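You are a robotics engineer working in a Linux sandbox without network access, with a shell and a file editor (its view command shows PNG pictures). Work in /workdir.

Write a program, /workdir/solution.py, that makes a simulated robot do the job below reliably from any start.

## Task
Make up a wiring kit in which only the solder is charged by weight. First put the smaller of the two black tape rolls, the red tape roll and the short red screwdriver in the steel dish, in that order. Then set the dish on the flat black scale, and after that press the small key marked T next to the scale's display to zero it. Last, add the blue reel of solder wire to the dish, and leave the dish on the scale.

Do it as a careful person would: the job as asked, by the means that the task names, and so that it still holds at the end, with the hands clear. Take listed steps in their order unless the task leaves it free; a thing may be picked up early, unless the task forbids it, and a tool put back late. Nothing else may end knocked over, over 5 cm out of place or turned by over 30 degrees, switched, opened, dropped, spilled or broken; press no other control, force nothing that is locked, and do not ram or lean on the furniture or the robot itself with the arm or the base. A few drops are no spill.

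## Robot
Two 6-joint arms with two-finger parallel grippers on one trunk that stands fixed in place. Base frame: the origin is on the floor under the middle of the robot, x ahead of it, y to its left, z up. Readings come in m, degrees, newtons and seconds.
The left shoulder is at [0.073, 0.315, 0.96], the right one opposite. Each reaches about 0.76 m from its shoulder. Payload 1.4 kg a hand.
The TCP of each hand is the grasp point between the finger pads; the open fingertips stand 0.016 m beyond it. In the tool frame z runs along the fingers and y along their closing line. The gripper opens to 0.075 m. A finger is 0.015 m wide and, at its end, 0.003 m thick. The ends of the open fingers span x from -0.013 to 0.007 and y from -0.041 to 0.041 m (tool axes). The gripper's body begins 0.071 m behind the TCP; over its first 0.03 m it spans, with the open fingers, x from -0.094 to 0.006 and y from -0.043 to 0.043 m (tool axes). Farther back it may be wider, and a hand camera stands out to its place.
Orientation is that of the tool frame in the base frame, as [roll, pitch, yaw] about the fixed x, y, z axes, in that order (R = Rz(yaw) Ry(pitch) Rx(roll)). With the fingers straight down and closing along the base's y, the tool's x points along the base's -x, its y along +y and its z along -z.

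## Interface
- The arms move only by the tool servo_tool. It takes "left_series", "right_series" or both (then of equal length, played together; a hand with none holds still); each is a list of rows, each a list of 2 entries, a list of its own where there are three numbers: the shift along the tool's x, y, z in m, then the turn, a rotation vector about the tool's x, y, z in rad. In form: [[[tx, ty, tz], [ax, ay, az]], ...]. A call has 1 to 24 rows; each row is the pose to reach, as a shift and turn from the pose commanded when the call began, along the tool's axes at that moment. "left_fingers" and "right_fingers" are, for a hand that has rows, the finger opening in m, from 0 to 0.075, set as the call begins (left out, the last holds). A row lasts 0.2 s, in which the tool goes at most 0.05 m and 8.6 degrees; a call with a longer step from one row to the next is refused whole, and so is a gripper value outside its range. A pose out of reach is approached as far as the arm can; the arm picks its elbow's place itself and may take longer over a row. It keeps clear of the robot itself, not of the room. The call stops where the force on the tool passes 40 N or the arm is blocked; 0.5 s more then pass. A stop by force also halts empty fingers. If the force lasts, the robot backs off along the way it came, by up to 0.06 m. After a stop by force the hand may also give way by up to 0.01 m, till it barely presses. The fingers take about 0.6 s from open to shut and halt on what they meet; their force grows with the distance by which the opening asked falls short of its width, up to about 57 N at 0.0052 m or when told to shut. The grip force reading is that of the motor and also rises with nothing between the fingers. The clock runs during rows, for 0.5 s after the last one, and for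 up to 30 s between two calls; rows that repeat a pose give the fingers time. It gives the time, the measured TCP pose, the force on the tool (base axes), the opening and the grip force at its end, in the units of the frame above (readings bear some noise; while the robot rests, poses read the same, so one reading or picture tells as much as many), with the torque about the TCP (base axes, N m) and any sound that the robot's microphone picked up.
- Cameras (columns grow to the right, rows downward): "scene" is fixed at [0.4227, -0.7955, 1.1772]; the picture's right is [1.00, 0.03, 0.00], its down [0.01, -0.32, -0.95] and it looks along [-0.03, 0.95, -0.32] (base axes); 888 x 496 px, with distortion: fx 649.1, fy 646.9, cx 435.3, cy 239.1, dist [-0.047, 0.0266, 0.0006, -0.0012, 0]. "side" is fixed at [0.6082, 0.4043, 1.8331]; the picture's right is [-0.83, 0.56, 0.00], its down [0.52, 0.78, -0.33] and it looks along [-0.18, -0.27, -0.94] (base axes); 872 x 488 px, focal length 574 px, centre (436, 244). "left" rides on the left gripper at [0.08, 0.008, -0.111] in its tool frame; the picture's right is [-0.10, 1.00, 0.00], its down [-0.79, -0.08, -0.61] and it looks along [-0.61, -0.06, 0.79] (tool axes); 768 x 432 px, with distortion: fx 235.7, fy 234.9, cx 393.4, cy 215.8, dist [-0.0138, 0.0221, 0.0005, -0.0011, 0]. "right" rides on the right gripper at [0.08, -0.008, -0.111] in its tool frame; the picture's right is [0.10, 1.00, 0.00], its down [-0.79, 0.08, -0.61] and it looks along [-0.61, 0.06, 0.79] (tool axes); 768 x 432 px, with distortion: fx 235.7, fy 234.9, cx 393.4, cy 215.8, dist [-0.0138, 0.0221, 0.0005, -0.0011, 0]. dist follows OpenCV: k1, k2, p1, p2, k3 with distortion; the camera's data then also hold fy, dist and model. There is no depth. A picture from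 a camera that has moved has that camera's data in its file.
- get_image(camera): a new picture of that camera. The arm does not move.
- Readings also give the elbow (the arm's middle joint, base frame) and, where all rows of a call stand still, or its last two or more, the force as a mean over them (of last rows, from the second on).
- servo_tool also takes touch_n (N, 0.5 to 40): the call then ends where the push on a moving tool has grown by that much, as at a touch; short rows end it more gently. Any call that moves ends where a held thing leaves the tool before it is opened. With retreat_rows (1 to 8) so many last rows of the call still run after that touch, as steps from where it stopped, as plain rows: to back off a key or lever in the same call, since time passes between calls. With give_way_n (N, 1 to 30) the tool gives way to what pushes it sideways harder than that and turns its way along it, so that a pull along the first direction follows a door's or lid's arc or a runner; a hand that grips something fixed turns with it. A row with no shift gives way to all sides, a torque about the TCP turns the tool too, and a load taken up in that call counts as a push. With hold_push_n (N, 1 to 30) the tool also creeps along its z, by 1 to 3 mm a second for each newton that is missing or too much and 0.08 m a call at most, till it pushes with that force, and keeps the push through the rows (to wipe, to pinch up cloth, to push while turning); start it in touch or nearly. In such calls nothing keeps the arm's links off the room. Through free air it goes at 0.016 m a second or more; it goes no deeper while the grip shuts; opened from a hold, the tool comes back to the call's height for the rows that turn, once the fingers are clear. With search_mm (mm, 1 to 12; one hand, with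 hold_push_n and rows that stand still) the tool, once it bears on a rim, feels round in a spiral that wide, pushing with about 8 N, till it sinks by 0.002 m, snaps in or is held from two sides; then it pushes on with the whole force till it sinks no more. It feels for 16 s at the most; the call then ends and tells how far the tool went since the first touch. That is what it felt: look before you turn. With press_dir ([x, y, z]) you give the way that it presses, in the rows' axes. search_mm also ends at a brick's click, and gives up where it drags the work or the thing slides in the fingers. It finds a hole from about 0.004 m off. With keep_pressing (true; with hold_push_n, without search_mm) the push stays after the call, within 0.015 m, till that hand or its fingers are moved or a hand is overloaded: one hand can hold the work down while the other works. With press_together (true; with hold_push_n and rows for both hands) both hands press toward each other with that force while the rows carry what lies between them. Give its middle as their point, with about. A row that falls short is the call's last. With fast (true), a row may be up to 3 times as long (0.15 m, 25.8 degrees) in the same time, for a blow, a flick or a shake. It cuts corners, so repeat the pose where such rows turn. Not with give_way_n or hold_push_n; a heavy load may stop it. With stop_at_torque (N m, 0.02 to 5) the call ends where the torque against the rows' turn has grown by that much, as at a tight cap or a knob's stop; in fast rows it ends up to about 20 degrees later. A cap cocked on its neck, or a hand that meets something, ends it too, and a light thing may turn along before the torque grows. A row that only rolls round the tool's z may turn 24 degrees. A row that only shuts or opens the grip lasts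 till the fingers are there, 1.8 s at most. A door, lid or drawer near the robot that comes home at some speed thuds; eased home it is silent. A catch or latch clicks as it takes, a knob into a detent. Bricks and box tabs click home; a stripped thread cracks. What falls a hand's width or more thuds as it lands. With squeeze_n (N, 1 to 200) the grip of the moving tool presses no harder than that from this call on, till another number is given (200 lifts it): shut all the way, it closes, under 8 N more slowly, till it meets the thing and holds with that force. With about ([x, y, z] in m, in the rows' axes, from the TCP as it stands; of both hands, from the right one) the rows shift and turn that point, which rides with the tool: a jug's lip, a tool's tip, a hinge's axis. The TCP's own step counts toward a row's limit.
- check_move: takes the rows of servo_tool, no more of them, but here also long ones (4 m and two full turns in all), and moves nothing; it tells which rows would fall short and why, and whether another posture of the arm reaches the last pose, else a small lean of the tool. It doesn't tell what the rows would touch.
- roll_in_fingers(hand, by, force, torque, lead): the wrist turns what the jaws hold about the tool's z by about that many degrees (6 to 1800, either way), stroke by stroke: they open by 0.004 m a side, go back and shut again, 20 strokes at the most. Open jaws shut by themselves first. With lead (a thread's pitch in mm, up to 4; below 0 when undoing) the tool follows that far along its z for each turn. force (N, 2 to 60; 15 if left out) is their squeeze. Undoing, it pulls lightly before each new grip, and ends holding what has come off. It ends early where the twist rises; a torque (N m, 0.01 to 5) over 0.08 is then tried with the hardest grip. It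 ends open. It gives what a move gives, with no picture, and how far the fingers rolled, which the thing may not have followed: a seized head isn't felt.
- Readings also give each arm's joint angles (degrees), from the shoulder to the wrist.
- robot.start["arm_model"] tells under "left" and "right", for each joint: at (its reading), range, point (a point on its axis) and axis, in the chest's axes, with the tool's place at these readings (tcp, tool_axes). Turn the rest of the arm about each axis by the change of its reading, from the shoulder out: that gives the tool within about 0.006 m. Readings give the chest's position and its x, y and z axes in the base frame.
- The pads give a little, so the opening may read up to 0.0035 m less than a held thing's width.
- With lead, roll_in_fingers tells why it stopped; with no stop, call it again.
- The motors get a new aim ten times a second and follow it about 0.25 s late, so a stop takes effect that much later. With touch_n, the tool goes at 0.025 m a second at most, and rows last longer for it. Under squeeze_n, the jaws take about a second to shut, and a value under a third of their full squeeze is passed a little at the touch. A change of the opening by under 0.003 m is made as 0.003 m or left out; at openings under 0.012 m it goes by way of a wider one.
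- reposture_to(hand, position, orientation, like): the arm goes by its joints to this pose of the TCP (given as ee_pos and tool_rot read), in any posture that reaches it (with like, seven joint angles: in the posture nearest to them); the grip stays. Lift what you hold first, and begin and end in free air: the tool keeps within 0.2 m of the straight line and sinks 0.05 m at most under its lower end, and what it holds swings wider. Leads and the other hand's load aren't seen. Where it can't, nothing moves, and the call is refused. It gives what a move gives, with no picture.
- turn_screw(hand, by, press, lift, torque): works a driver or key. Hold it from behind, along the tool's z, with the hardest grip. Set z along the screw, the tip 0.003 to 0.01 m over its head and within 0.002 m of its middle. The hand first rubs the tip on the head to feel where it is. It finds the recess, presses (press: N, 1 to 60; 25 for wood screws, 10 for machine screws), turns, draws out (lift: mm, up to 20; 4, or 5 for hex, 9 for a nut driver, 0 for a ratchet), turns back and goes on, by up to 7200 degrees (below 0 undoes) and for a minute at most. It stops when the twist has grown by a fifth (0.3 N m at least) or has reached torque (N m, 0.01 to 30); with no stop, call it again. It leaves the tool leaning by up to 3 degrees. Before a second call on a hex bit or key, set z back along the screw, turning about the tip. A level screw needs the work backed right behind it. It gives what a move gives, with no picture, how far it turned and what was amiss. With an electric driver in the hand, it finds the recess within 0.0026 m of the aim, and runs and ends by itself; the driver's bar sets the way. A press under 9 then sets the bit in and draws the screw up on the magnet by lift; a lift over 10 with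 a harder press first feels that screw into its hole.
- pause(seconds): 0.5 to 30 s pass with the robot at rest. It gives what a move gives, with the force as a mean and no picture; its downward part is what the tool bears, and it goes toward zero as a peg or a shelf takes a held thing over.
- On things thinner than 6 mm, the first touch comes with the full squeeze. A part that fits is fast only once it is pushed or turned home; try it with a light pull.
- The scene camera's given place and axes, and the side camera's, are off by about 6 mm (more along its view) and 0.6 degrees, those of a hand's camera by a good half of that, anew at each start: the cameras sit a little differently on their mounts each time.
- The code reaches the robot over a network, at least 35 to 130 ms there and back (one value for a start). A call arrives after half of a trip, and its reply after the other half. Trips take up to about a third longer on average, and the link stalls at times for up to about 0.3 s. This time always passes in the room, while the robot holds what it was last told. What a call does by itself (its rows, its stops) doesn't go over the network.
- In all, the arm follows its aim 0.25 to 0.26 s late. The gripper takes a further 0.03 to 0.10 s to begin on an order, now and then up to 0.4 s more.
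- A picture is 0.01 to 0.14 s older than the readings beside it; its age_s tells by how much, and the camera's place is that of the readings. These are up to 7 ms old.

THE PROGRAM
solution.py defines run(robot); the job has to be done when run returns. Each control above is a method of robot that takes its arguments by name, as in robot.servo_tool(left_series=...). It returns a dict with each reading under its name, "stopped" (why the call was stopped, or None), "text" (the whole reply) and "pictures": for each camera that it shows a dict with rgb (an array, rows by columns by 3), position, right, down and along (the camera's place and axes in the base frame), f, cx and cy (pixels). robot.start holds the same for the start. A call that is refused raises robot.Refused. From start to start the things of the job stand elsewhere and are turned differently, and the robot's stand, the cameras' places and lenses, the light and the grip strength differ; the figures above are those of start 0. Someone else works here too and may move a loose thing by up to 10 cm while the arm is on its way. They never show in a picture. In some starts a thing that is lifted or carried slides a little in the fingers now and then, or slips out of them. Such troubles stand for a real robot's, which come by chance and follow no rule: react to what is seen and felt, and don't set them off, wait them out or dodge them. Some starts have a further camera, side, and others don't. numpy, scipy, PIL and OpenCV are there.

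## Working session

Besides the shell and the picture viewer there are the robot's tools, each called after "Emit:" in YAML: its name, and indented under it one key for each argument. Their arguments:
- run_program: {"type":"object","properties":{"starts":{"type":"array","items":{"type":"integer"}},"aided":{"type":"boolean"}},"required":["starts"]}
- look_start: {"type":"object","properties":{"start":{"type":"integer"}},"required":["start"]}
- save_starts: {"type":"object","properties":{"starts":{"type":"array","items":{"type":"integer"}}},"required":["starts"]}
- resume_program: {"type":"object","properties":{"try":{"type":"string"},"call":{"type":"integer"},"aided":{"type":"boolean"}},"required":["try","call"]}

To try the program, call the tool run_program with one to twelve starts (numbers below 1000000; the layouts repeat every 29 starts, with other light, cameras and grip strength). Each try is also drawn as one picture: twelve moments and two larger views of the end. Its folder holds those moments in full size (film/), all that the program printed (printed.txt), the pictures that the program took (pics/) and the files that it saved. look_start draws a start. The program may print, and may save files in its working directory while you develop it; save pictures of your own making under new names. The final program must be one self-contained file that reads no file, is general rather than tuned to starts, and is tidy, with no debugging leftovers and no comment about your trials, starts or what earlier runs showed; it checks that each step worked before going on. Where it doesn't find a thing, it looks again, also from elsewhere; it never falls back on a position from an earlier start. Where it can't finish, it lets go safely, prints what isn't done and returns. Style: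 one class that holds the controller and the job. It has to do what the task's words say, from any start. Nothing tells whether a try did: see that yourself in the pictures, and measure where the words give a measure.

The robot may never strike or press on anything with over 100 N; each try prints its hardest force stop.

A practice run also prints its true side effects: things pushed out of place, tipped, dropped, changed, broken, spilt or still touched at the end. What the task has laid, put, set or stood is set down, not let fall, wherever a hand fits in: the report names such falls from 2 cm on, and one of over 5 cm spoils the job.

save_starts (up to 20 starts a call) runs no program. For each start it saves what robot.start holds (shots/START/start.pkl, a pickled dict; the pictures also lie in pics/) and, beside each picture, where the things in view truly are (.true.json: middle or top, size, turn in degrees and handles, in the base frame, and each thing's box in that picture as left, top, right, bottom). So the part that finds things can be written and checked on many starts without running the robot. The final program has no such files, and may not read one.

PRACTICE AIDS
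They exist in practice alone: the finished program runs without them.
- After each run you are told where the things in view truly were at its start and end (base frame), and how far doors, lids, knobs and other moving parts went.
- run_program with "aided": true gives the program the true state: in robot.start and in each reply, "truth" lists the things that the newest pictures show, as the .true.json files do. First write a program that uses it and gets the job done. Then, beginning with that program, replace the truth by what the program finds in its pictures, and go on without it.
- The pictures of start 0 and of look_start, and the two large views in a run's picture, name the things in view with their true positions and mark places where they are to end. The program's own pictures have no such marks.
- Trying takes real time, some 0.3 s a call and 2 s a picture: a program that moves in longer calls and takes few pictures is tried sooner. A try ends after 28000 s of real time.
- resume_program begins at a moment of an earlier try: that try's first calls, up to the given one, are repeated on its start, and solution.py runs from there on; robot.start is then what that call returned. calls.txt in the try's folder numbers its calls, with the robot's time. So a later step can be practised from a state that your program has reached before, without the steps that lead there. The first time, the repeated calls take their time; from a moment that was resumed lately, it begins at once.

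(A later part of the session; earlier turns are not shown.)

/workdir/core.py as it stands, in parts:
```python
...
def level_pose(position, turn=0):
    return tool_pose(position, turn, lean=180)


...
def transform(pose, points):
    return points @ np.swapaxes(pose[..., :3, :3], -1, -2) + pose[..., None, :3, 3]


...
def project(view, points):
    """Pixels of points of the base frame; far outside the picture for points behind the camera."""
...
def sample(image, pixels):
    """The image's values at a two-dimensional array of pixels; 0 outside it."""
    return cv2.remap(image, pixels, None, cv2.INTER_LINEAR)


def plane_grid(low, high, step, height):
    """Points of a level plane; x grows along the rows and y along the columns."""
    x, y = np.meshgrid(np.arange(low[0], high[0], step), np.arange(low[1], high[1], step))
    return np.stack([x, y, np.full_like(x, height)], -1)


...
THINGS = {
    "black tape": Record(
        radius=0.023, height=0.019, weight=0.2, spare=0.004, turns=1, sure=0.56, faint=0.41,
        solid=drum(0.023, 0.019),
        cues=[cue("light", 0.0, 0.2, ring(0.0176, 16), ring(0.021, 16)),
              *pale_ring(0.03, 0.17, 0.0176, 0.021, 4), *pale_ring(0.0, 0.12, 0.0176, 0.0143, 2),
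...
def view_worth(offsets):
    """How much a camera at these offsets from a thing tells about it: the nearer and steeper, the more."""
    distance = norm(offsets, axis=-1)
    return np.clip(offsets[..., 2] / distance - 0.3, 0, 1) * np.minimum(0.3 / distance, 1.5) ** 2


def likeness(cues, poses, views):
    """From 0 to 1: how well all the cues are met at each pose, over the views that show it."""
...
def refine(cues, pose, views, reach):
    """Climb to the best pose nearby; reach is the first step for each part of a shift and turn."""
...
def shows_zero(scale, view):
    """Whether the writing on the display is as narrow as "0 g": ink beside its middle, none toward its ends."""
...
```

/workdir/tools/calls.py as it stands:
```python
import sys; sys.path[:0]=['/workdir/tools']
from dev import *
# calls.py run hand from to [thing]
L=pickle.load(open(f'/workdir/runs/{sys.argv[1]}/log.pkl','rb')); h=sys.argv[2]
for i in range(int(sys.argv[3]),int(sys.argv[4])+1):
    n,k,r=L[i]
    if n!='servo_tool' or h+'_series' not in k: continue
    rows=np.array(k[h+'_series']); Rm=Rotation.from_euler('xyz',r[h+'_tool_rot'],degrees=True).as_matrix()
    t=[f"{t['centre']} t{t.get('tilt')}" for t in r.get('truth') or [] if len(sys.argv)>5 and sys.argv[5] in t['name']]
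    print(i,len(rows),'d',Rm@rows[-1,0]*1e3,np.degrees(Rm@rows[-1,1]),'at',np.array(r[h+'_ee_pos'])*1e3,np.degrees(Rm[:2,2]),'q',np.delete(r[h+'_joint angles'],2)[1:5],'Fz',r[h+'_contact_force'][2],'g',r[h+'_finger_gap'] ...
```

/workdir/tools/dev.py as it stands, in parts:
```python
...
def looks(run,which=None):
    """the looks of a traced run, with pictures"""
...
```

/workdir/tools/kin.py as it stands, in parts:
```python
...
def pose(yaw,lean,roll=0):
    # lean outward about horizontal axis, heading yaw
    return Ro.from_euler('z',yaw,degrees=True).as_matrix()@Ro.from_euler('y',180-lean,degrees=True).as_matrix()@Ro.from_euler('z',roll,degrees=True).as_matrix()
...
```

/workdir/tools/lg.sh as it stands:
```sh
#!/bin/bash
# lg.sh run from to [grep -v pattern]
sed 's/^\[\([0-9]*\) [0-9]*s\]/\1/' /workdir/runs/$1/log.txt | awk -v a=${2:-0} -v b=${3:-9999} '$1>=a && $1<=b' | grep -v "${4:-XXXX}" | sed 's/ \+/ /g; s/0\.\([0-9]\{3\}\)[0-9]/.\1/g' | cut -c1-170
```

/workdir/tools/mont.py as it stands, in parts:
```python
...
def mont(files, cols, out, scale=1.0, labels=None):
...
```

View /workdir/view/a.png

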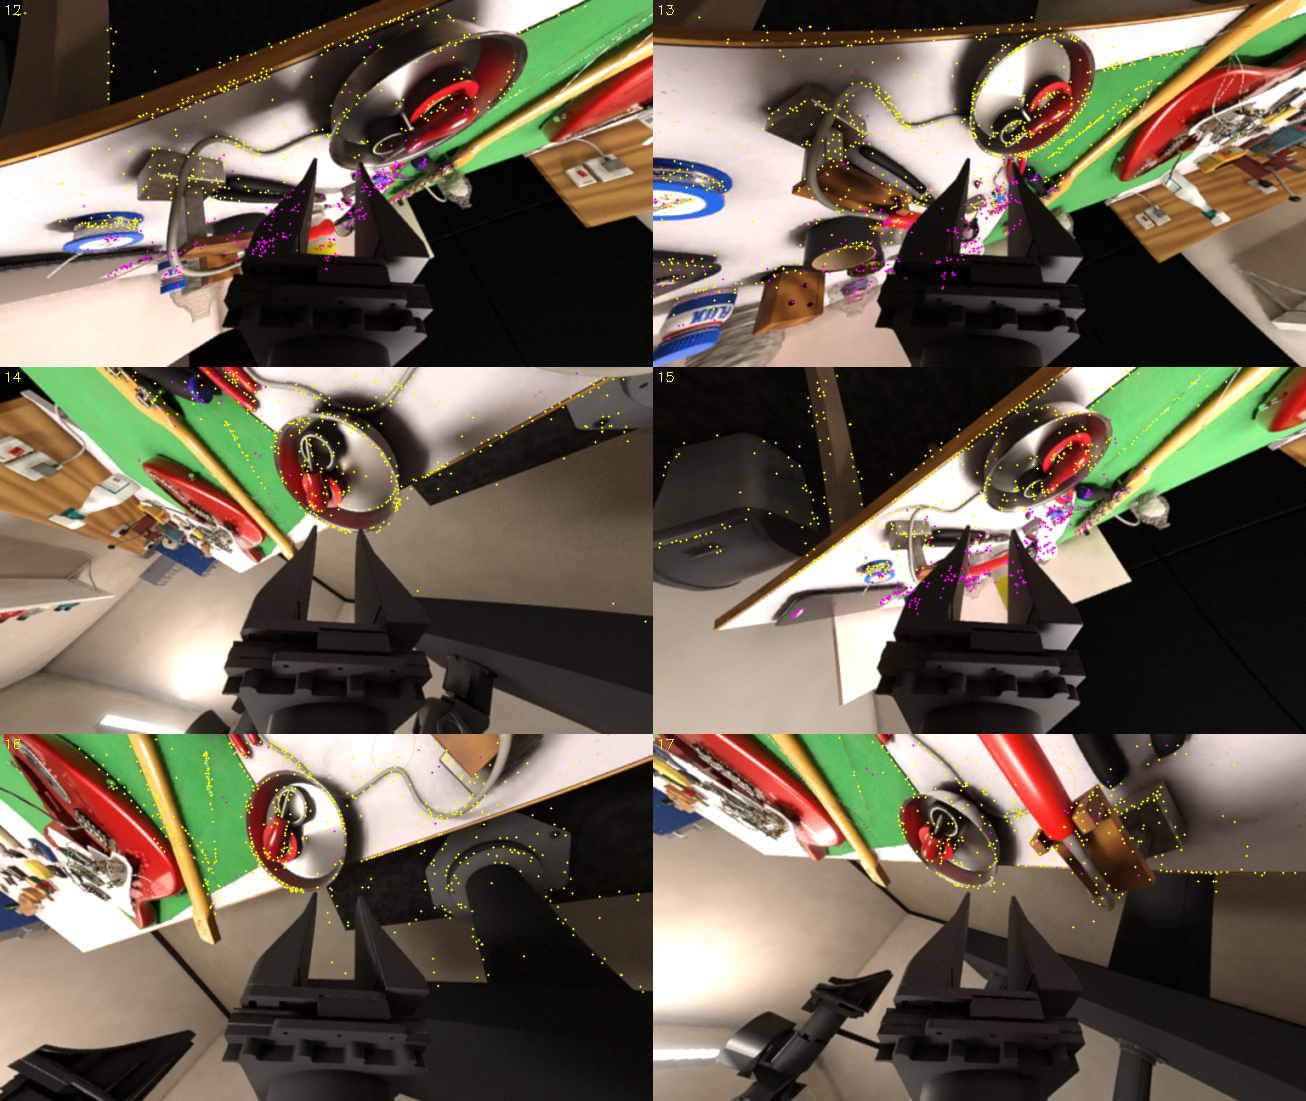

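```bash
cd /workdir; cat > /tmp/q.py <<'EOF'
import sys; sys.path[:0]=['/workdir/tools']
from dev import *
np.set_printoptions(precision=2)
T=THINGS['dish']
for v in looks('031_start108',[10,11,12,13,14,15,16,17,19,20,25,31]):
    p,s=refine(T.cues,v.poses['dish'],[v],[.003,.003,0,0,0,0]); p2,s2=refine(T.cues,p,[v],[.002,.002,.002,.03,.03,0])
    f=level_pose([.519,.173,.811]); f,sf=refine(T.cues,f,[v],[.003,.003,0,0,0,0])
    print(v.n,f'worth {view_worth(v.pose[:3,3]-p[:3,3]):.2f} s {s:.2f} free {s2:.2f}',np.array([likeness([c],p[None],[v])[0] for c in T.cues]),(p-v.poses['dish'])[:2,3]*1e3,f'false {sf:.2f}',np.array([likeness([c],f[None],[v])[0] for c in T.cues]))
EOF
python3 /tmp/q.py; grep -v "settle\|fingers\|travel" runs/031_start106/log.txt | awk '/>zero_scale/{f=1} f' | sed 's/^\[\([0-9]*\) [0-9]*s\]/\1/; s/ \+/ /g; s/0\.\([0-9]\{3\}\)[0-9]/.\1/g' | cut -c1-120 | grep -v "RAISED" | head -100
```

```text
10 worth 1.08 s 0.82 free 0.84 [0.87 0.77 0.86 0.76 0.84] [-0.67 -1.6 ] false 0.43 [0.39 0.34 0.33 0.41 0.77]
11 worth 1.15 s 0.83 free 0.84 [0.89 0.78 0.89 0.86 0.75] [-0.78 -1.19] false 0.39 [0.4  0.34 0.29 0.32 0.73]
12 worth 0.26 s 0.50 free 0.55 [0.6  0.54 0.48 0.38 0.54] [ 4.16 -7.39] false 0.13 [0.13 0.13 0.13 0.13 0.13]
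13 worth 0.50 s 0.58 free 0.66 [0.61 0.62 0.56 0.55 0.57] [ 1.87 -2.06] false 0.42 [0.44 0.38 0.38 0.3  0.66]
14 worth 0.47 s 0.53 free 0.63 [0.59 0.58 0.52 0.41 0.59] [-0.13 -1.99] false 0.55 [0.61 0.48 0.46 0.46 0.84]
15 worth 0.30 s 0.42 free 0.55 [0.43 0.39 0.38 0.33 0.64] [-4.9 -2.2] false 0.13 [0.13 0.13 0.13 0.13 0.13]
16 worth 0.52 s 0.65 free 0.70 [0.68 0.72 0.68 0.67 0.53] [ 1.56 -6.16] false 0.39 [0.32 0.33 0.28 0.39 0.79]
17 worth 0.21 s 0.49 free 0.53 [0.56 0.5  0.46 0.4  0.52] [-2.08 -0.67] false 0.39 [0.52 0.29 0.31 0.37 0.51]
19 worth 0.49 s 0.54 free 0.59 [0.69 0.66 0.52 0.36 0.56] [0.56 0.48] false 0.41 [0.45 0.38 0.38 0.3  0.62]
20 worth 0.50 s 0.50 free 0.55 [0.52 0.55 0.44 0.43 0.57] [0.69 2.89] false 0.58 [0.67 0.56 0.56 0.4  0.77]
25 worth 0.50 s 0.56 free 0.63 [0.65 0.62 0.52 0.48 0.56] [ 0.01 -2.22] false 0.42 [0.44 0.41 0.43 0.28 0.62]
31 worth 0.58 s 0.54 free 0.61 [0.58 0.6  0.46 0.42 0.68] [-0.28 -2.97] false 0.33 [0.31 0.23 0.27 0.36 0.54]
190 >zero_scale 
190 >approach scale 
190 plan_press -> right (.529,-.257,.794 h75 lean-0 tilt16) 0 
196 look right -> #16 q3=88 res=[-0.2 -1.6 -0.8 -0.1 0. 0. ]
196 refine scale [.479,-.252,.776 y-11 t0,0] 0.72 shift [-0.3 -3.8 0. ]
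196 confirm scale -> True 
206 lower right (.529,-.259,.798 h75 lean0 tilt16) .020 -> .000 
211 look right -> #17 q3=104 res=[ 0.1 0.4 -0.3 -0. 0.1 0. ]
211 refine scale [.480,-.248,.776 y-12 t0,0] 0.78 shift [1. 2.7 0. ]
213 look right -> #18 q3=65 res=[-0.9 1.8 -0.8 0.2 0. 0.1]
213 refine scale [.479,-.249,.776 y-10 t0,0] 0.69 shift [0.1 1.7 0. ]
215 look right -> #19 q3=121 res=[-0.6 2.5 -1. 0.1 0.1 0.2]
215 refine scale [.479,-.248,.776 y-11 t0,0] 0.82 shift [0.4 3.1 0. ]
215 PRINT Mishap: the display does not show zero
215 >recover 
217 >find right scale
219 look right -> #20 q3=92 res=[-0.6 1.9 0.5 0.1 -0. 0.1]
219 search scale [.480,-.248,.776 y-12 t0,0] 0.82 views 1
221 look right -> #21 q3=80 res=[-1.6 2.2 0. 0.3 0.1 0.2]
221 search scale [.479,-.248,.776 y-12 t0,0] 0.81 views 2
221 find right scale -> <2> [.479,-.248,.776 y-12 t0,0]
221 >zero_scale 
221 >approach scale 
221 plan_press -> right (.530,-.256,.794 h60 lean0 tilt16) 0 
224 look right -> #22 q3=78 res=[-0.3 0.2 1.4 0.1 -0. 0.1]
224 refine scale [.479,-.249,.776 y-12 t0,0] 0.76 shift [-0.5 -0.8 0. ]
224 confirm scale -> True 
232 lower right (.530,-.257,.798 h60 lean0 tilt16) .020 -> .001 
238 look right -> #23 q3=105 res=[-0.1 0.7 0.1 0. 0. 0.1]
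238 refine scale [.480,-.249,.776 y-11 t0,0] 0.79 shift [ 0.7 -0.3 0. ]
240 look right -> #24 q3=65 res=[-1.7 1.8 0.2 0.4 -0.1 0. ]
240 refine scale [.479,-.249,.776 y-10 t0,0] 0.66 shift [-0.1 -0.6 0. ]
242 look right -> #25 q3=122 res=[-0.7 2.5 -1.1 0.1 0.1 0.2]
242 refine scale [.479,-.248,.776 y-11 t0,0] 0.81 shift [0.2 0.7 0. ]
242 PRINT Mishap: the display does not show zero
242 >recover 
244 >find right scale
246 look right -> #26 q3=91 res=[-0.3 2. 0.3 0.1 0.1 0.1]
246 search scale [.480,-.248,.776 y-12 t0,0] 0.80 views 1
248 look right -> #27 q3=80 res=[-1.2 1.9 -0. 0.3 0. 0.1]
248 search scale [.480,-.248,.776 y-12 t0,0] 0.80 views 2
248 find right scale -> <2> [.480,-.248,.776 y-12 t0,0]
248 >zero_scale 
248 >approach scale 
248 plan_press -> right (.529,-.259,.794 h75 lean8 tilt16) 0 
252 look right -> #28 q3=93 res=[ 0.9 0.1 0.3 0. -0. 0. ]
252 refine scale [.480,-.249,.776 y-12 t0,0] 0.76 shift [ 0.2 -0.6 0. ]
252 confirm scale -> True 
260 lower right (.529,-.260,.798 h75 lean8 tilt16) .020 -> .000 
268 look right -> #29 q3=104 res=[-0.5 1.1 0.4 0.1 0.1 0. ]
268 refine scale [.480,-.247,.776 y-12 t0,0] 0.80 shift [-0.1 0.9 0. ]
270 look right -> #30 q3=64 res=[-1.1 2.3 -0.1 0.4 -0.1 0. ]
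270 refine scale [.479,-.248,.776 y-11 t0,0] 0.66 shift [-1.1 0.4 0. ]
270 >inspect_dish right
270 >find right dish
272 look right -> #31 q3=72 res=[-0.8 0.5 0.2 -0. -0. 0.2]
272 search dish [.496,-.151,.819 y0 t0,0] 0.73 views 1
274 look right -> #32 q3=75 res=[ 0.2 -0.8 -0.1 -0.1 -0. -0. ]
274 search dish [.496,-.151,.819 y0 t0,0] 0.68 views 2
274 find right dish -> <2> [.496,-.151,.819 y-1 t-0,-0]
274 refine black tape [.530,-.158,.810 y59 t-0,2] 0.72 shift [-0.7 1.6 0. ]
274 search black tape [.531,-.158,.810 y0 t0,0] 0.72 views 2
274 refine ? [.492,-.122,.807 y159 t-0,2] 0.60 shift [-0.5 -0.7 0. ]
274 search ? [.492,-.122,.807 y0 t0,0] 0.60 views 2
274 refine screwdriver [.478,-.190,.804 y3 t-0,0] 0.43 shift [ 0.3 -1. 0. ]
274 search screwdriver [.479,-.189,.804 y8 t0,0] 0.49 views 2
274 >put_in_dish reel
274 >pick reel 
274 >approach reel 
274 plan_grasp reel -> right (.419,.036,.776 h-60 lean0 tilt0) .072 
279 look right -> #33 q3=60 res=[ 0. -0.9 1.6 0.1 -0. -0.1]
279 refine reel [.420,.034,.784 y144 t0,0] 0.92 shift [-0.3 -0.4 0. ]
279 confirm reel -> True 
286 lower right (.419,.036,.776 h-60 lean0 tilt-0) .020 -> .001 
292 >approach dish 
292 plan_release <(36, 4, 4)> -> right (.451,-.157,.810 h-94 lean-0 tilt-0) .062 
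295 look right -> #34 q3=92 res=[ 1.2 -0.3 1.2 -0. -0.2 0. ]
295 refine dish [.498,-.151,.819 y-1 t-0,-0] 0.75 shift [ 1.8 -0.2 0. ]
295 confirm dish -> True 
295 >set_down right (.453,-.157,.810 h-94 lean-0 tilt-0) .062 .024
298 lower right (.453,-.157,.808 h-94 lean-0 tilt-0) .012 -> .026 
298 PRINT Mishap: the reel meets something on its way down
298 >recover 
299 >inspect_dish right
299 >find right dish
301 look right -> #35 q3=92 res=[ 0.4 0.8 0.6 0.1 -0.1 0. ]
301 search dish [.496,-.150,.819 y0 t0,0] 0.79 views 1
306 look right -> #36 q3=112 res=[ 0.6 -0.6 -0.7 -0.1 0. -0.1]
306 search dish [.496,-.151,.819 y0 t0,0] 0.71 views 2
306 find right dish -> <2> [.496,-.151,.819 y-1 t-0,-0]
306 refine black tape [.531,-.158,.810 y59 t-0,2] 0.89 shift [0.6 0. 0. ]
306 search black tape [.531,-.158,.810 y0 t0,0] 0.88 views 2
306 refine ? [.492,-.122,.807 y159 t-0,2] 0.71 shift [-0.1 0.7 0. ]
306 search ? [.492,-.122,.807 y0 t0,0] 0.72 views 2
306 refine screwdriver [.480,-.190,.804 y10 t-0,0] 0.75 shift [ 0.5 -0.2 0. ]
306 search screwdriver [.480,-.190,.804 y10 t0,0] 0.75 views 2
306 >put_in_dish reel
306 >pick reel 
306 >approach dish 
306 plan_release <(36, 4, 4)> -> right (.451,-.162,.810 h76 lean-0 tilt-0) .062 
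```

```bash
cd /workdir; cat > /tmp/q.py <<'EOF'
import sys; sys.path[:0]=['/workdir/tools']
from dev import *
np.set_printoptions(precision=3)
ims=[]
for v in looks('031_start106',[16,17,18,19,20,21,23,24,25,29,30]):
    pose,score=refine(THINGS["scale"].cues,v.poses['scale'],[v],[0.002,0.002,0,0,0,0.03])
    face=plane_grid((-0.027,-0.0075),(0.027,0.0075),0.0005,0)
    light=sample(v.channels["light"],project(v,transform(pose,face)))
    ink=cv2.morphologyEx(light,cv2.MORPH_BLACKHAT,np.ones((1,11))).mean(0)
    middle,ends=([ink[np.abs(face[0,:,0]-side*place)<half].mean() for side in(-1,1)] for place,half in((0.009,0.005),(0.022,0.004)))
    print(v.n,round(score,2),np.array(middle),np.array(ends),shows_zero(v.poses['scale'],v))
    g=plane_grid((-0.04,-0.02),(0.07,0.02),0.0003,0); ims.append(sample(v.rgb,project(v,transform(pose,g)))[::-1,:,::-1].copy())
mont(ims,3,'/workdir/view/a.png',1,[str(i) for i in [16,17,18,19,20,21,23,24,25,29,30]])
EOF
python3 /tmp/q.py; grep -v "settle\|fingers\|travel" runs/031_start106/log.txt | sed 's/^\[\([0-9]*\) [0-9]*s\]/\1/; s/ \+/ /g; s/0\.\([0-9]\{3\}\)[0-9]/.\1/g' | awk '$1>=120 && $1<=190' | grep "screw\|lower\|set_down\|>move" | cut -c1-120; bash tools/lg.sh 031_start106 206 210
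```

```text
16 0.72 [0.07 0.05] [0.03  0.115] False
17 0.78 [0.019 0.025] [0.005 0.08 ] False
18 0.69 [0.058 0.03 ] [0.035 0.041] False
19 0.82 [0.074 0.041] [0.052 0.076] False
20 0.82 [0.065 0.037] [0.047 0.086] False
21 0.73 [0.045 0.028] [0.03  0.075] False
23 0.79 [0.02  0.026] [0.008 0.081] False
24 0.66 [0.057 0.027] [0.035 0.043] False
25 0.81 [0.076 0.044] [0.054 0.08 ] False
29 0.8 [0.034 0.077] [0.    0.001] False
30 0.66 [0.094 0.078] [0.003 0.001] True
127 lower left (.684,.314,.781 h5 lean39 tilt9) .020 -> .001 
136 >set_down left (.406,.370,.815 h-40 lean39 tilt9) .036 .024
142 lower left (.406,.370,.813 h-40 lean39 tilt9) .012 -> .005 
150 refine screwdriver [.407,.371,.804 y-28 t-0,-0] 0.27 shift [0.7 2.6 0. ]
150 search screwdriver [.416,.347,.800 y-38 t0,0] 0.76 views 2
150 >move_dish 
159 lower left (.349,.320,.790 h-76 lean27 tilt-18) .020 -> .000 
170 >set_down left (.431,-.163,.807 h-74 lean30 tilt-17) .030 .050
181 lower left (.431,-.163,.805 h-74 lean30 tilt-17) .020 -> .001 
190 refine screwdriver [.503,-.128,.819 y-41 t-0,2] 0.19 shift [1.8 5.7 0. ]
190 search screwdriver [.481,-.187,.804 y-16 t0,0] 0.69 views 2
206 settle right (.529,-.259,.798 h75 lean0 tilt16) -> [-2.2 1. -0.5] n=7 lag=[-12.1 0.5 -13.7] F=[0.0, 0.8, 4.0]
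206 lower right (.529,-.259,.798 h75 lean0 tilt16) .020 -> .000 
207 settle right (.529,-.259,.786 h75 lean0 tilt16) -> [ -3. 1.1 -10.8] n=1 lag=[-15.1 1.7 -24.5] F=[-1.7, -1.2, 5.9]
209 fingers right .075 -> gap .074 0.1
210 travel right (.499,-.231,.896 h67 lean15 tilt24) -> n=1 off=[-4.3 -0.9 0.1]
```

View /workdir/view/a.png

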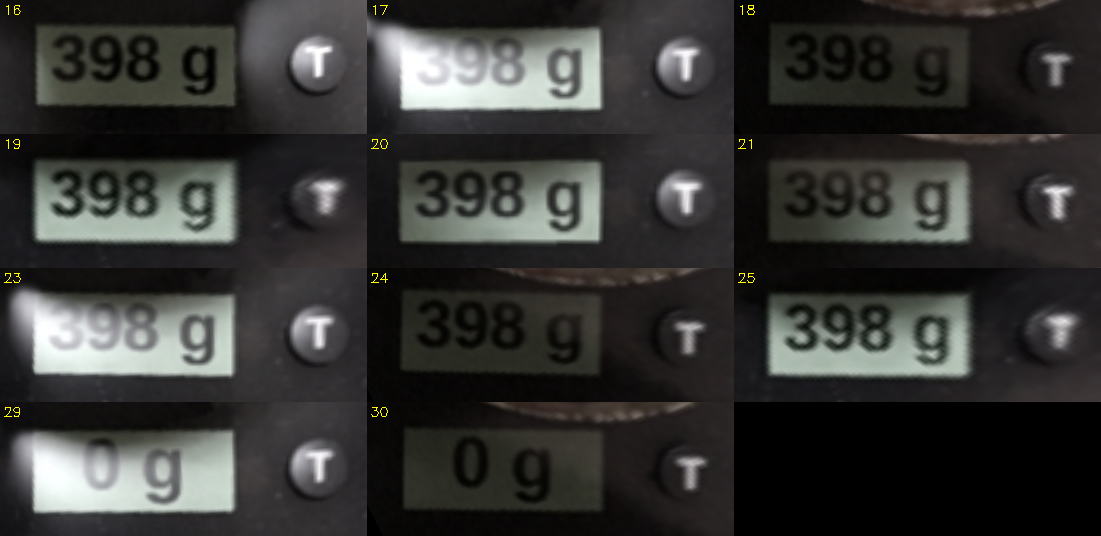

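```bash
cd /workdir; for r in runs/02[2-9]* runs/031*; do [ -f $r/log.txt ] || continue; awk -v r=$(basename $r) '/>zero_scale/{z=1} z&&/settle/{prev=cur; cur=$0} z&&/ lower /{getline nx; sub(/.*->/,"",cur); sub(/.*->/,"",nx); print r, cur, " || ", nx; z=0}' $r/log.txt | sed 's/ \+/ /g; s/\[ /[/g'; done | cut -c1-190
```

```text
022_start71 [-1.3 0.1 -0.6] n=2 lag=[-3.6 -3. -6.7] F=[5.2, 1.9, 0.7] || [-0. 0.4 -5.8] n=3 lag=[-3.1 -2. -24.3] F=[-0.5, 1.0, 7.7]
022_start74 [-1.1 -0.5 -0.6] n=2 lag=[-1.4 -0.3 -8. ] F=[0.1, -0.2, 1.2] || [-0.9 -0.6 -6.6] n=2 lag=[-3.3 -2.2 -21.8] F=[-2.2, -0.9, 6.5]
022_start78 [-0.3 0.9 -0.1] n=1 lag=[-3.2 -0.6 -4. ] F=[-0.3, 1.1, 3.0] || [1. -0.2 -4.6] n=4 lag=[0.2 -1.5 -25.1] F=[-5.5, -3.7, 19.6]
022_start79 [1.4 0.6 1.3] n=1 lag=[5.2 -2.1 -1.2] F=[-9.3, -2.5, 1.1] || [-0.7 0. -2.6] n=6 lag=[-0.6 -2. -21.6] F=[-6.3, -1.7, 7.4]
022_start80 [-0.7 -1.5 -0.5] n=2 lag=[-6.9 -7.9 -7.9] F=[0.9, 0.9, 1.6] || [-0.3 -0.9 -6.1] n=2 lag=[-7.6 -9.2 -20.5] F=[3.3, 1.8, 5.9]
022_start85 [0.5 0.1 -0.5] n=1 lag=[-2.5 -0. -4. ] F=[1.0, -0.3, 2.2] || [-0.1 -0.3 -3.3] n=5 lag=[-3.4 -1. -22.4] F=[-1.2, -2.8, 18.2]
023_start76 [-1.3 -0. 0. ] n=4 lag=[0.3 0.1 3.4] F=[3.1, 2.0, -1.0] || [-4.1 -1.2 -6.1] n=3 lag=[-12.2 -3.4 -17. ] F=[-2.7, 0.5, 11.2]
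023_start80 [-0.4 0.4 -1.5] n=1 lag=[-0.7 -2.5 -7.7] F=[0.1, 0.8, 2.2] || [-0.8 -0. -6.2] n=2 lag=[-2.5 -2.3 -20.9] F=[2.3, 2.3, 8.9]
023_start81 [0.3 -0.1 1.3] n=1 lag=[3.3 -1.1 -2. ] F=[-2.4, 0.9, 0.4] || [-5.5 0.8 -3.9] n=4 lag=[-18.5 0.3 -19.7] F=[3.0, -0.7, 7.4]
023_start82 [-1.3 0.3 -0.8] n=2 lag=[-3.1 -0.4 -6.3] F=[4.8, 2.9, 1.6] || [0.8 0.7 -4.5] n=3 lag=[-0.3 0.9 -21. ] F=[-0.8, 0.1, 8.6]
023_start86 [1. 0.6 0.3] n=2 lag=[-0.2 -2.4 -1.6] F=[4.3, 1.9, 0.6] || [-2. -0.9 -3.8] n=4 lag=[-8. -6.8 -21.1] F=[2.3, 2.0, 7.0]
023_start87 [-0.6 0.5 -1.2] n=1 lag=[-1.7 -2.6 -7.4] F=[-2.4, -1.2, 2.1] || [-0.6 -1. -5.3] n=3 lag=[-4.4 -3.8 -24.1] F=[-7.0, -4.0, 7.4]
023_start87 [-0.5 0.7 -0.5] n=1 lag=[-1.4 -2.1 -7.4] F=[-0.9, -0.9, 2.3] || [-0.7 0.3 -4.8] n=3 lag=[-3. -1.6 -23.2] F=[-0.6, 0.9, 8.9]
026_start104 [-0.4 -0.4 0.5] n=1 lag=[-2.4 0.2 -4.7] F=[-1.6, -0.7, 2.4] || [-0.3 -0.2 -2.6] n=5 lag=[-3.8 0.7 -19.9] F=[-0.5, -3.4, 12.3]
026_start75 [-1. 0.4 0.1] n=1 lag=[-2.2 0.4 -4.2] F=[0.2, -0.4, 2.0] || [-0.9 -0.4 -3.6] n=4 lag=[-5.3 -1.2 -21.8] F=[-0.3, -2.3, 15.6]
026_start88 [-1.4 -0.8 -0.7] n=7 lag=[-2. -2.1 -7.4] F=[-3.3, -1.0, 2.7] || [-0.6 -0.3 -5.5] n=3 lag=[-4.2 -3.2 -24.9] F=[-4.2, -0.5, 6.8]
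026_start89 [0.8 0. -0.4] n=1 lag=[0.5 -2.6 -3.6] F=[-1.0, -0.1, 0.7] || [-0.2 -0.4 -5.7] n=3 lag=[0.3 -3.8 -21.2] F=[-0.4, 2.0, 10.2]
026_start91 [-2.6 -0.4 -1.2] n=6 lag=[-14.9 -6.7 -15.2] F=[6.5, 2.2, 2.4] || [-2.2 -0.4 -11.6] n=1 lag=[-17. -7.1 -26.8] F=[-10.6, -4.1, 4.4]
026_start92 [0.5 1.4 0.1] n=2 lag=[-0.4 0.1 -3.8] F=[-2.6, 0.2, 1.2] || [-1.6 -0. -1.3] n=7 lag=[-12.6 -0.3 -17.6] F=[-2.2, -0.1, 7.1]
029_start93 [-0. -0.5 -0. ] n=1 lag=[-2.4 1.4 -4.5] F=[0.7, -1.2, 2.9] || [-0.3 -0.2 -4.9] n=3 lag=[-3.3 1.9 -20. ] F=[-1.1, -2.2, 13.5]
029_start94 [0.2 0.1 -0. ] n=4 lag=[0.5 0.1 -3.1] F=[-6.1, -1.1, -0.4] || [-1.3 0.3 -4.3] n=4 lag=[-5.1 -1.1 -23.8] F=[-2.1, 0.5, 7.2]
029_start95 [-0.1 0. -0.9] n=1 lag=[-1.8 0.7 -2.5] F=[-1.8, 0.2, 2.4] || [-0.7 -0.4 -5.4] n=3 lag=[-4.5 -0.6 -20.7] F=[-3.8, -2.5, 25.3]
029_start96 [-0. 0.2 0.2] n=1 lag=[-1.6 -2.3 -7.4] F=[1.5, 1.2, 0.5] || [-0.6 -0.4 -3.9] n=4 lag=[-3.6 -2.9 -23.5] F=[-6.1, -1.3, 6.5]
029_start97 [0.5 0.3 0.5] n=1 lag=[-1.9 0.6 -4.9] F=[0.1, -0.7, 0.9] || [-0.4 -0.3 -1.7] n=7 lag=[-3.1 -1.1 -18.4] F=[-0.3, -1.7, 12.3]
029_start98 [-0.2 -0. -0.3] n=3 lag=[-1.4 -1.9 -6.6] F=[-4.9, -1.0, 0.1] || [-0.4 0.3 -5.6] n=3 lag=[-2.7 -1.8 -24.3] F=[-0.4, 0.4, 7.4]
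031_start100 [-0. 0.1 0.2] n=5 lag=[-0. -2. -3.7] F=[1.0, 1.0, 2.0] || [-0.8 0.4 -7. ] n=3 lag=[-2.5 -1.4 -26.3] F=[-6.0, -0.3, 8.4]
031_start106 [-2.2 1. -0.5] n=7 lag=[-12.1 0.5 -13.7] F=[0.0, 0.8, 4.0] || [-3. 1.1 -10.8] n=1 lag=[-15.1 1.7 -24.5] F=[-1.7, -1.2, 5.9]
031_start106 [-1. 0.1 -1.1] n=3 lag=[-0.3 -1.8 -6.9] F=[-2.5, -0.8, 1.1] || [-7.6 1.1 -6.8] n=2 lag=[-14.8 0.4 -22.2] F=[-1.9, -0.8, 4.5]
031_start106 [-0.9 -0. -0.2] n=6 lag=[-3.2 -0.9 -2.1] F=[2.3, 0.4, 0.1] || [-1.4 -0.2 -4.3] n=4 lag=[-7. 0.2 -22.6] F=[-5.3, -0.6, 8.4]
031_start107 [0.1 -0.1 -0.3] n=1 lag=[-1.2 -0.7 -3.3] F=[0.0, -0.7, 1.6] || [-0.2 0.1 -2.8] n=5 lag=[-2.4 1.7 -20.5] F=[-3.1, 0.5, 16.0]
031_start108 [-1.4 -0.2 -1.4] n=4 lag=[-4.2 -2.4 -11.1] F=[-11.9, -3.9, 0.5] || [-1.9 0. -11.1] n=1 lag=[-6.1 -2.4 -22.1] F=[5.5, 2.5, 7.1]
```

```bash
cd /workdir; grep -v "settle\|fingers\|travel" runs/031_start100/log.txt | sed 's/^\[\([0-9]*\) [0-9]*s\]/\1/; s/ \+/ /g; s/0\.\([0-9]\{3\}\)[0-9]/.\1/g' | grep -n "PRINT\|>put_in\|>move\|>zero" | cut -c1-140; grep -v "fingers\|travel" runs/031_start100/log.txt | awk '/>put_in_dish reel/{f=1} f' | sed 's/^\[\([0-9]*\) [0-9]*s\]/\1/; s/ \+/ /g; s/0\.\([0-9]\{3\}\)[0-9]/.\1/g' | grep -v RAISED | cut -c1-150 | head -60
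```

```text
16:46 >put_in_dish black tape
40:77 >put_in_dish red tape
66:111 >put_in_dish screwdriver
94:144 >move_dish 
135:193 PRINT Mishap: the scale is not to be seen
142:253 >move_dish 
181:299 PRINT Mishap: the scale is not to be seen
188:357 >move_dish 
210:383 PRINT Mishap: stopped in row 14 (left hand): the held thing left the tool; the commanded pose is now the measured one
225:389 >move_dish 
273:443 >zero_scale 
295:467 >put_in_dish reel
310:484 >put_in_dish reel
340:523 PRINT The wiring kit is made up.
467 >put_in_dish reel
467 >pick reel 
467 >approach reel 
467 plan_grasp reel -> right (.429,-.039,.769 h140 lean0 tilt0) .072 
471 settle right (.429,-.039,.814 h140 lean0 tilt0) .003 -> [ 1.5 -1. 1.8] n=1 lag=[ 2.3 -2.5 -2. ] F=[4.5, 3.1, 0.0]
472 look right -> #55 q3=79 res=[ 0.5 0.8 0.5 0.2 -0.1 0. ]
472 refine reel [.427,-.039,.777 y-9 t0,0] 0.77 shift [-0.6 -1.3 0. ]
472 confirm reel -> True 
474 settle right (.429,-.040,.797 h140 lean0 tilt-0) .002 .020 -> [-0.2 0.3 1.1] n=2 lag=[ 0.7 -3.1 -4.7] F=[0.3, 1.3, 1.6]
475 settle right (.429,-.040,.781 h140 lean0 tilt-0) .002 .020 -> [ 0.1 -0.2 0. ] n=1 lag=[ 0.6 -3.4 -4.7] F=[-0.8, 0.2, 3.8]
477 settle right (.429,-.040,.769 h140 lean0 tilt-0) -> [ -5.6 -4. -10.4] n=2 lag=[ -6.6 -8.2 -25.8] F=[1.2, 0.4, 10.5]
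477 lower right (.429,-.040,.769 h140 lean0 tilt-0) .020 -> .010 
477 >recover 
480 >find right reel
482 look right -> #56 q3=89 res=[ 1. 1. 1. 0.1 -0.1 0. ]
482 search reel [.429,-.038,.777 y-9 t0,0] 0.85 views 1
484 look right -> #57 q3=58 res=[-0.5 0.7 0.1 -0. 0. 0.2]
484 search reel [.429,-.038,.777 y-9 t0,0] 0.88 views 2
484 find right reel -> <2> [.429,-.038,.777 y-9 t0,0]
484 >put_in_dish reel
484 >pick reel 
484 >approach reel 
484 plan_grasp reel -> right (.427,-.037,.769 h-30 lean0 tilt-0) .072 
488 settle right (.427,-.037,.814 h-30 lean0 tilt-0) .003 -> [0.9 1. 2.8] n=1 lag=[ 1.6 -3.1 -2.4] F=[3.8, 3.9, 0.0]
489 look right -> #58 q3=68 res=[-1.8 1. -0.1 -0. 0.1 0.2]
489 refine reel [.430,-.040,.777 y-9 t0,0] 0.84 shift [ 0.5 -2.7 0. ]
489 confirm reel -> True 
491 settle right (.428,-.038,.797 h-30 lean0 tilt-0) .002 .020 -> [-1.3 -0.3 1.8] n=2 lag=[ 2.1 -3.2 -0.4] F=[-0.2, 0.9, 0.1]
493 settle right (.428,-.038,.781 h-30 lean0 tilt-0) .002 .020 -> [0.2 0.3 0.6] n=2 lag=[ 3.2 -2.1 -1.9] F=[-5.9, -3.1, 1.5]
499 settle right (.428,-.038,.769 h-30 lean0 tilt-0) -> [-1.1 -0.9 -1.3] n=6 lag=[ -6.6 -6.9 -13.2] F=[0.9, 1.3, 4.3]
499 lower right (.428,-.038,.769 h-30 lean0 tilt-0) .020 -> .001 
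505 >approach dish 
505 plan_release <(36, 4, 4)> -> right (.416,-.264,.803 h49 lean-0 tilt1) .062 
508 settle right (.416,-.264,.848 h49 lean-0 tilt1) .003 -> [0.6 0.4 1.4] n=1 lag=[ 0.3 -2.2 -2. ] F=[0.3, 0.2, -0.3]
509 look right -> #59 q3=94 res=[ 0.3 1.5 1. 0.1 -0. 0.2]
509 refine dish [.449,-.230,.810 y-0 t0,0] 0.71 shift [2.2 1.7 0. ]
509 confirm dish -> True 
509 >set_down right (.417,-.263,.803 h49 lean-0 tilt1) .062 .024
510 settle right (.417,-.263,.829 h49 lean-0 tilt1) .002 .012 -> [-0.9 0.8 -1. ] n=1 lag=[-0.9 -1.6 -3. ] F=[0.8, 0.3, 1.1]
513 settle right (.417,-.263,.813 h49 lean-0 tilt1) .002 .012 -> [-3.6 -1.4 1.1] n=3 lag=[-13.9 -8.7 -2.3] F=[0.3, 1.4, 1.7]
514 settle right (.417,-.263,.801 h49 lean-0 tilt1) -> [-3.8 -1.7 -9.9] n=1 lag=[-17.7 -10.4 -12.2] F=[-2.9, 0.3, 5.3]
514 lower right (.417,-.263,.801 h49 lean-0 tilt1) .012 -> .009 
518 >inspect_dish right
518 >find right dish
520 look right -> #60 q3=84 res=[ 0.5 -0.4 0.5 0. -0.1 -0. ]
520 search dish [.447,-.231,.810 y0 t0,0] 0.69 views 1
522 look right -> #61 q3=65 res=[-0.8 1.1 0.4 0.1 -0. 0.1]
522 search dish [.447,-.232,.810 y0 t0,0] 0.70 views 2
522 find right dish -> <2> [.447,-.232,.810 y-0 t0,0]
522 refine black tape [.474,-.256,.801 y0 t-0,0] 0.72 shift [3.2 0.5 0. ]
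522 search black tape [.474,-.256,.801 y0 t0,0] 0.72 views 2
522 refine ? [.447,-.210,.798 y-20 t1,2] 0.52 shift [ 2. -0.8 0. ]
522 search ? [.447,-.210,.798 y0 t0,0] 0.52 views 2
522 refine screwdriver [.433,-.218,.810 y-33 t0,2] 0.62 shift [-1.3 -0.1 0. ]
522 search screwdriver [.445,-.208,.810 y-57 t0,0] 0.66 views 2
522 refine reel [.424,-.259,.810 y70 t-0,0] 0.81 shift [6.6 3. 0. ]
522 search reel [.424,-.259,.810 y75 t0,0] 0.81 views 2
523 PRINT The wiring kit is made up.
```

```bash
cd /workdir; cat tools/slips.py | head -30; for r in runs/026* runs/029* runs/031*; do awk -v r=$(basename $r) '/>pick dish/{z=1} z&&/ lower /{l=$0; sub(/.*\(/,"",l); sub(/\).*/,"",l)} z&&/fingers/{g=$(NF-1)" "$NF} z&&/>approach scale/{printf "%s %s gap %s", r,l,g; z=0; w=1} w&&/RAISED stopped/{print " SLIP"; w=0} w&&/ look /{print ""; w=0}' $r/log.txt; done
```

```text
import sys,glob,pickle,numpy as np
def tr(r):
    T={}
    for t in r.get('truth') or []:
        n=t['name']
        if n=='insulating tape': n='black' if min(sorted(t['size'])[1:])<0.05 else 'red'
        T[{'short screwdriver':'driver','solder reel':'reel','steel parts dish':'dish'}.get(n,n)]=t
    return T
seen=set()
for f in sorted(sum((glob.glob(f'/workdir/runs/{a}*/log.pkl') for a in sys.argv[1:]),[])):
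    run=f.split('/')[-2]; L=pickle.load(open(f,'rb')); ev=[]
    if len(L)<100: continue
    seen.add(run.split('start')[1])
    for i,(n,k,r) in enumerate(L):
        if n!='servo_tool': continue
        h='left' if 'left_series' in k else 'right'
        g0=L[i-1][2].get(h+'_finger_gap',0)
        if h+'_fingers' not in k and g0>0.0015 and (r[h+'_finger_gap']<g0-0.01 or r[h+'_finger_gap']<0.0012 or 'left the tool' in (r['stopped'] or '')):
            nm={4:'black',5:'red',2:'driver',0:'dish'}.get(int(g0*100),'?'); nm='reel' if 0.048<g0<0.0525 else nm
            T={}
            for j in range(i,min(i+12,len(L))): T.update(tr(L[j][2]))
            t=T.get(nm); p=np.array(r[h+'_ee_pos'])
            ev.append(f"#{i} {nm} row {(r['stopped'] or '')[15:17]}/{len(k[h+'_series'])} tool {p.round(2).tolist()} -> "+(f"{np.round(t['centre'],3).tolist()} t{t['tilt']}" if t else 'unseen'))
    if ev: print(run,open(f[:-7]+'printed.txt').read().strip().splitlines()[-1][:40]); [print('    ',e) for e in ev]
print(len(seen),'starts')
026_start104 0.3453,0.2446,0.7908 h104 lean32 tilt17 gap 0.0025 58.0
026_start75 0.3244,0.2865,0.7953 h-90 lean29 tilt-17 gap 0.0025 57.9
026_start88 0.3463,0.3217,0.7931 h89 lean32 tilt17 gap 0.0039 53.8
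026_start89 0.3114,0.2776,0.7906 h74 lean32 tilt16 gap 0.0042 58.8
026_start91 0.3694,0.2833,0.7966 h74 lean32 tilt17 gap 0.0044 51.2
026_start92 0.3124,0.2251,0.7971 h-31 lean29 tilt-19 gap 0.0032 51.1
029_start93 0.3643,0.3100,0.7925 h89 lean33 tilt17 gap 0.0038 56.2
029_start94 0.4104,0.2052,0.7893 h-15 lean29 tilt-19 gap 0.0026 50.9
029_start95 0.3166,0.2460,0.7880 h104 lean32 tilt17 gap 0.004 49.7
029_start96 0.3589,0.2286,0.7945 h90 lean31 tilt16 gap 0.0041 10.8
029_start97 0.3652,0.3166,0.8007 h89 lean33 tilt17 gap 0.0025 55.9
029_start98 0.3513,0.2859,0.7979 h-91 lean28 tilt-17 gap 0.0026 52.1
031_start100 0.3613,0.2698,0.7844 h-91 lean28 tilt-18 gap 0.0034 57.6
031_start100 0.3631,0.2699,0.7844 h-91 lean28 tilt-18 gap 0.0034 57.8
031_start100 0.3691,0.2705,0.7844 h-91 lean28 tilt-18 gap 0.0042 10.2 SLIP
031_start100 0.3660,0.2250,0.7841 h89 lean32 tilt17 gap 0.0048 58.2
031_start106 0.3492,0.3202,0.7908 h-76 lean27 tilt-18 gap 0.0046 58.8
031_start107 0.3393,0.2839,0.7953 h-91 lean28 tilt-17 gap 0.0025 52.7
031_start108 0.4062,0.1982,0.7859 h-15 lean30 tilt-17 gap 0.0027 52.6 SLIP
031_start108 0.3831,0.1759,0.7859 h-30 lean30 tilt-17 gap 0.005 53.0
031_start129 0.3542,0.2767,0.7930 h-91 lean28 tilt-17 gap 0.0032 6.3
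031_start129 0.3541,0.2768,0.7930 h-91 lean28 tilt-17 gap 0.0026 58.3
031_start129 0.3561,0.2749,0.7930 h-91 lean28 tilt-17 gap 0.0026 58.0
031_start129 0.3551,0.2724,0.7930 h-91 lean28 tilt-17 gap 0.0026 57.9
031_start129 0.3560,0.2706,0.7930 h-91 lean28 tilt-17 gap 0.0023 58.4
031_start129 0.3551,0.2694,0.7930 h-91 lean28 tilt-17 gap 0.0023 57.7
031_start129 0.3544,0.2679,0.7930 h-91 lean28 tilt-17 gap 0.0026 57.9
031_start129 0.3544,0.2643,0.7930 h-91 lean28 tilt-17 gap 0.0026 58.1
031_start129 0.3556,0.2640,0.7930 h-91 lean28 tilt-17 gap 0.0023 57.9
031_start129 0.3554,0.2616,0.7930 h-91 lean28 tilt-17 gap 0.0023 58.3
```

```bash
cd /workdir; python3 tools/calls.py 031_start108 right 380 392 dish | cut -c1-260; python3 tools/calls.py 031_start100 left 374 385 dish| cut -c1-260
```

```text
380 1 d [-0.7  0.7  2.9] [ 0.3 -0.   0.1] at [398.2 218.8 810.1] [32.6 12.7] q [ 63.2  53.1  32.3 111.9] Fz 0.9 g 0.0303 [0.424, 0.277, 0.783] t2  
381 2 d [  0.2   3.6 -10.8] [0.1 0.1 0.2] at [398.2 220.4 800.3] [32.4 12.6] q [ 64.8  52.1  32.1 111.9] Fz 0.4 g 0.0303 [0.424, 0.277, 0.783] t2  
382 1 d [ 0.2  2.1 -1.1] [ 0.3 -0.   0.1] at [398.3 223.6 799.5] [32.4 13.1] q [ 65.1  51.8  31.5 111.7] Fz 1.7 g 0.0303 [0.424, 0.277, 0.783] t2  
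383 1 d [0. 0. 0.] [0. 0. 0.] at [398.4 223.9 800. ] [32.5 13.1] q [ 65.1  51.8  31.4 111.7] Fz 0.6 g 0.0123 [0.424, 0.277, 0.783] t2  
384 1 d [0. 0. 0.] [0. 0. 0.] at [399.1 225.3 800.6] [32.7 13.4] q [ 65.1  51.8  31.1 111.7] Fz 1.1 g 0.0087 [0.424, 0.277, 0.783] t2  
385 1 d [0. 0. 0.] [0. 0. 0.] at [398.9 224.1 800.6] [32.7 13.1] q [ 65.1  51.7  31.4 111.8] Fz 1.5 g 0.006 [0.424, 0.277, 0.783] t2  
386 1 d [0. 0. 0.] [0. 0. 0.] at [399.2 223.3 800.7] [32.6 12.9] q [ 65.1  51.6  31.8 111.9] Fz 1.1 g 0.0043 [0.424, 0.278, 0.783] t2  
387 1 d [0. 0. 0.] [0. 0. 0.] at [399.7 223.5 801.3] [32.8 12.9] q [ 65.1  51.5  31.8 112. ] Fz 2.1 g 0.0027 [0.425, 0.278, 0.783] t2  
388 9 d [14.3 17.7 93.7] [ 6.5 -3.8 -1.4] at [398.  218.9 836.7] [32.  11.8] q [ 63.1  46.5  40.3 112. ] Fz -6.5 g 0.0025 [0.422, 0.275, 0.806] t1  
389 18 d [  -4.  -135.8   91.3] [-2.  -0.4  2.5] at [399.7 220.6 911. ] [34.3 15.3] q [ 55.   47.7  41.8 112. ] Fz -0.1 g 0.0 [0.416, 0.247, 0.782] t1 stopped in row 5 (right hand): the held thing left the tool; the commanded pose is now the measured one 
391 1 d [0. 0. 0.] [0. 0. 0.] at [409.6 236.9 938.5] [36.6 19.2] q [ 54.1  46.6  37.7 112. ] Fz 1.1 g 0.075 [0.416, 0.247, 0.782] t1  
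392 8 d [-53.2 -40.  -21.9] [ 5.1 29.4 -0.3] at [374.3 196.3 901.5] [13.6 23.3] q [50.7 56.5 44.9 86.6] Fz 0.9 g 0.075 [0.416, 0.247, 0.782] t1  
374 2 d [  4.2   0.  -11.7] [0.1 0.4 0. ] at [362.5 278.2 781.7] [ 16.7 -25.4] q [ 12.8 145.7   3.8  62.9] Fz 1.9 g 0.03 [0.431, 0.278, 0.783] t3  
375 1 d [5.3 0.1 2.7] [ 0.2 -1.1  0.1] at [366.9 278.4 783.5] [ 17.5 -25.3] q [ 12.9 145.4   3.1  62.9] Fz 2.6 g 0.03 [0.432, 0.278, 0.783] t2  
376 1 d [0. 0. 0.] [0. 0. 0.] at [368.5 277.9 784.3] [ 17.7 -25.3] q [ 12.9 145.4   2.8  62.9] Fz 0.3 g 0.0129 [0.431, 0.278, 0.783] t3  
377 1 d [0. 0. 0.] [0. 0. 0.] at [368.8 277.8 784.3] [ 17.8 -25.3] q [ 12.9 145.4   2.8  62.8] Fz 2.8 g 0.0106 [0.431, 0.278, 0.783] t3  
378 1 d [0. 0. 0.] [0. 0. 0.] at [368.8 277.1 784.6] [ 17.6 -25.3] q [ 12.8 145.3   3.   63. ] Fz 2.3 g 0.0062 [0.434, 0.279, 0.783] t3  
379 1 d [0. 0. 0.] [0. 0. 0.] at [368.7 276.6 784.7] [ 17.7 -25.4] q [ 12.8 145.2   3.   62.8] Fz 1.8 g 0.0042 [0.435, 0.279, 0.783] t3  
380 1 d [0. 0. 0.] [0. 0. 0.] at [368.8 276.7 784.8] [ 17.7 -25.4] q [ 12.8 145.2   3.   62.8] Fz 1.9 g 0.0042 [0.435, 0.279, 0.783] t3  
381 8 d [21.1 -3.  66. ] [-0.7 -5.3 -1.1] at [366.5 276.7 829.9] [ 17.2 -25.4] q [  3.3 141.3  17.   62.9] Fz -7.6 g 0.0045 [0.432, 0.277, 0.824] t2  
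382 19 d [-26.8 -95.5 119.2] [-1.4 -0.  -6. ] at [355.6 257.4 962.9] [ 20.4 -26.5] q [-16.4 127.   45.3  63. ] Fz 0.1 g 0.0 [0.422, 0.245, 0.784] t4 stopped in row 14 (left hand): the held thing left the tool; the commanded pose is now the measured one 
384 1 d [0. 0. 0.] [0. 0. 0.] at [371.5 255.1 978.3] [ 24.1 -27.2] q [-17.2 126.5  41.7  62.3] Fz -1.6 g 0.0748 [0.422, 0.245, 0.784] t4  
385 14 d [-18.   24.  -95.3] [23.5 34.1 31.7] at [414.4 231.6 895.9] [0.5 1.9] q [27.2 90.3 62.6 92. ] Fz -0.1 g 0.0748 [0.422, 0.245, 0.784] t4  
```

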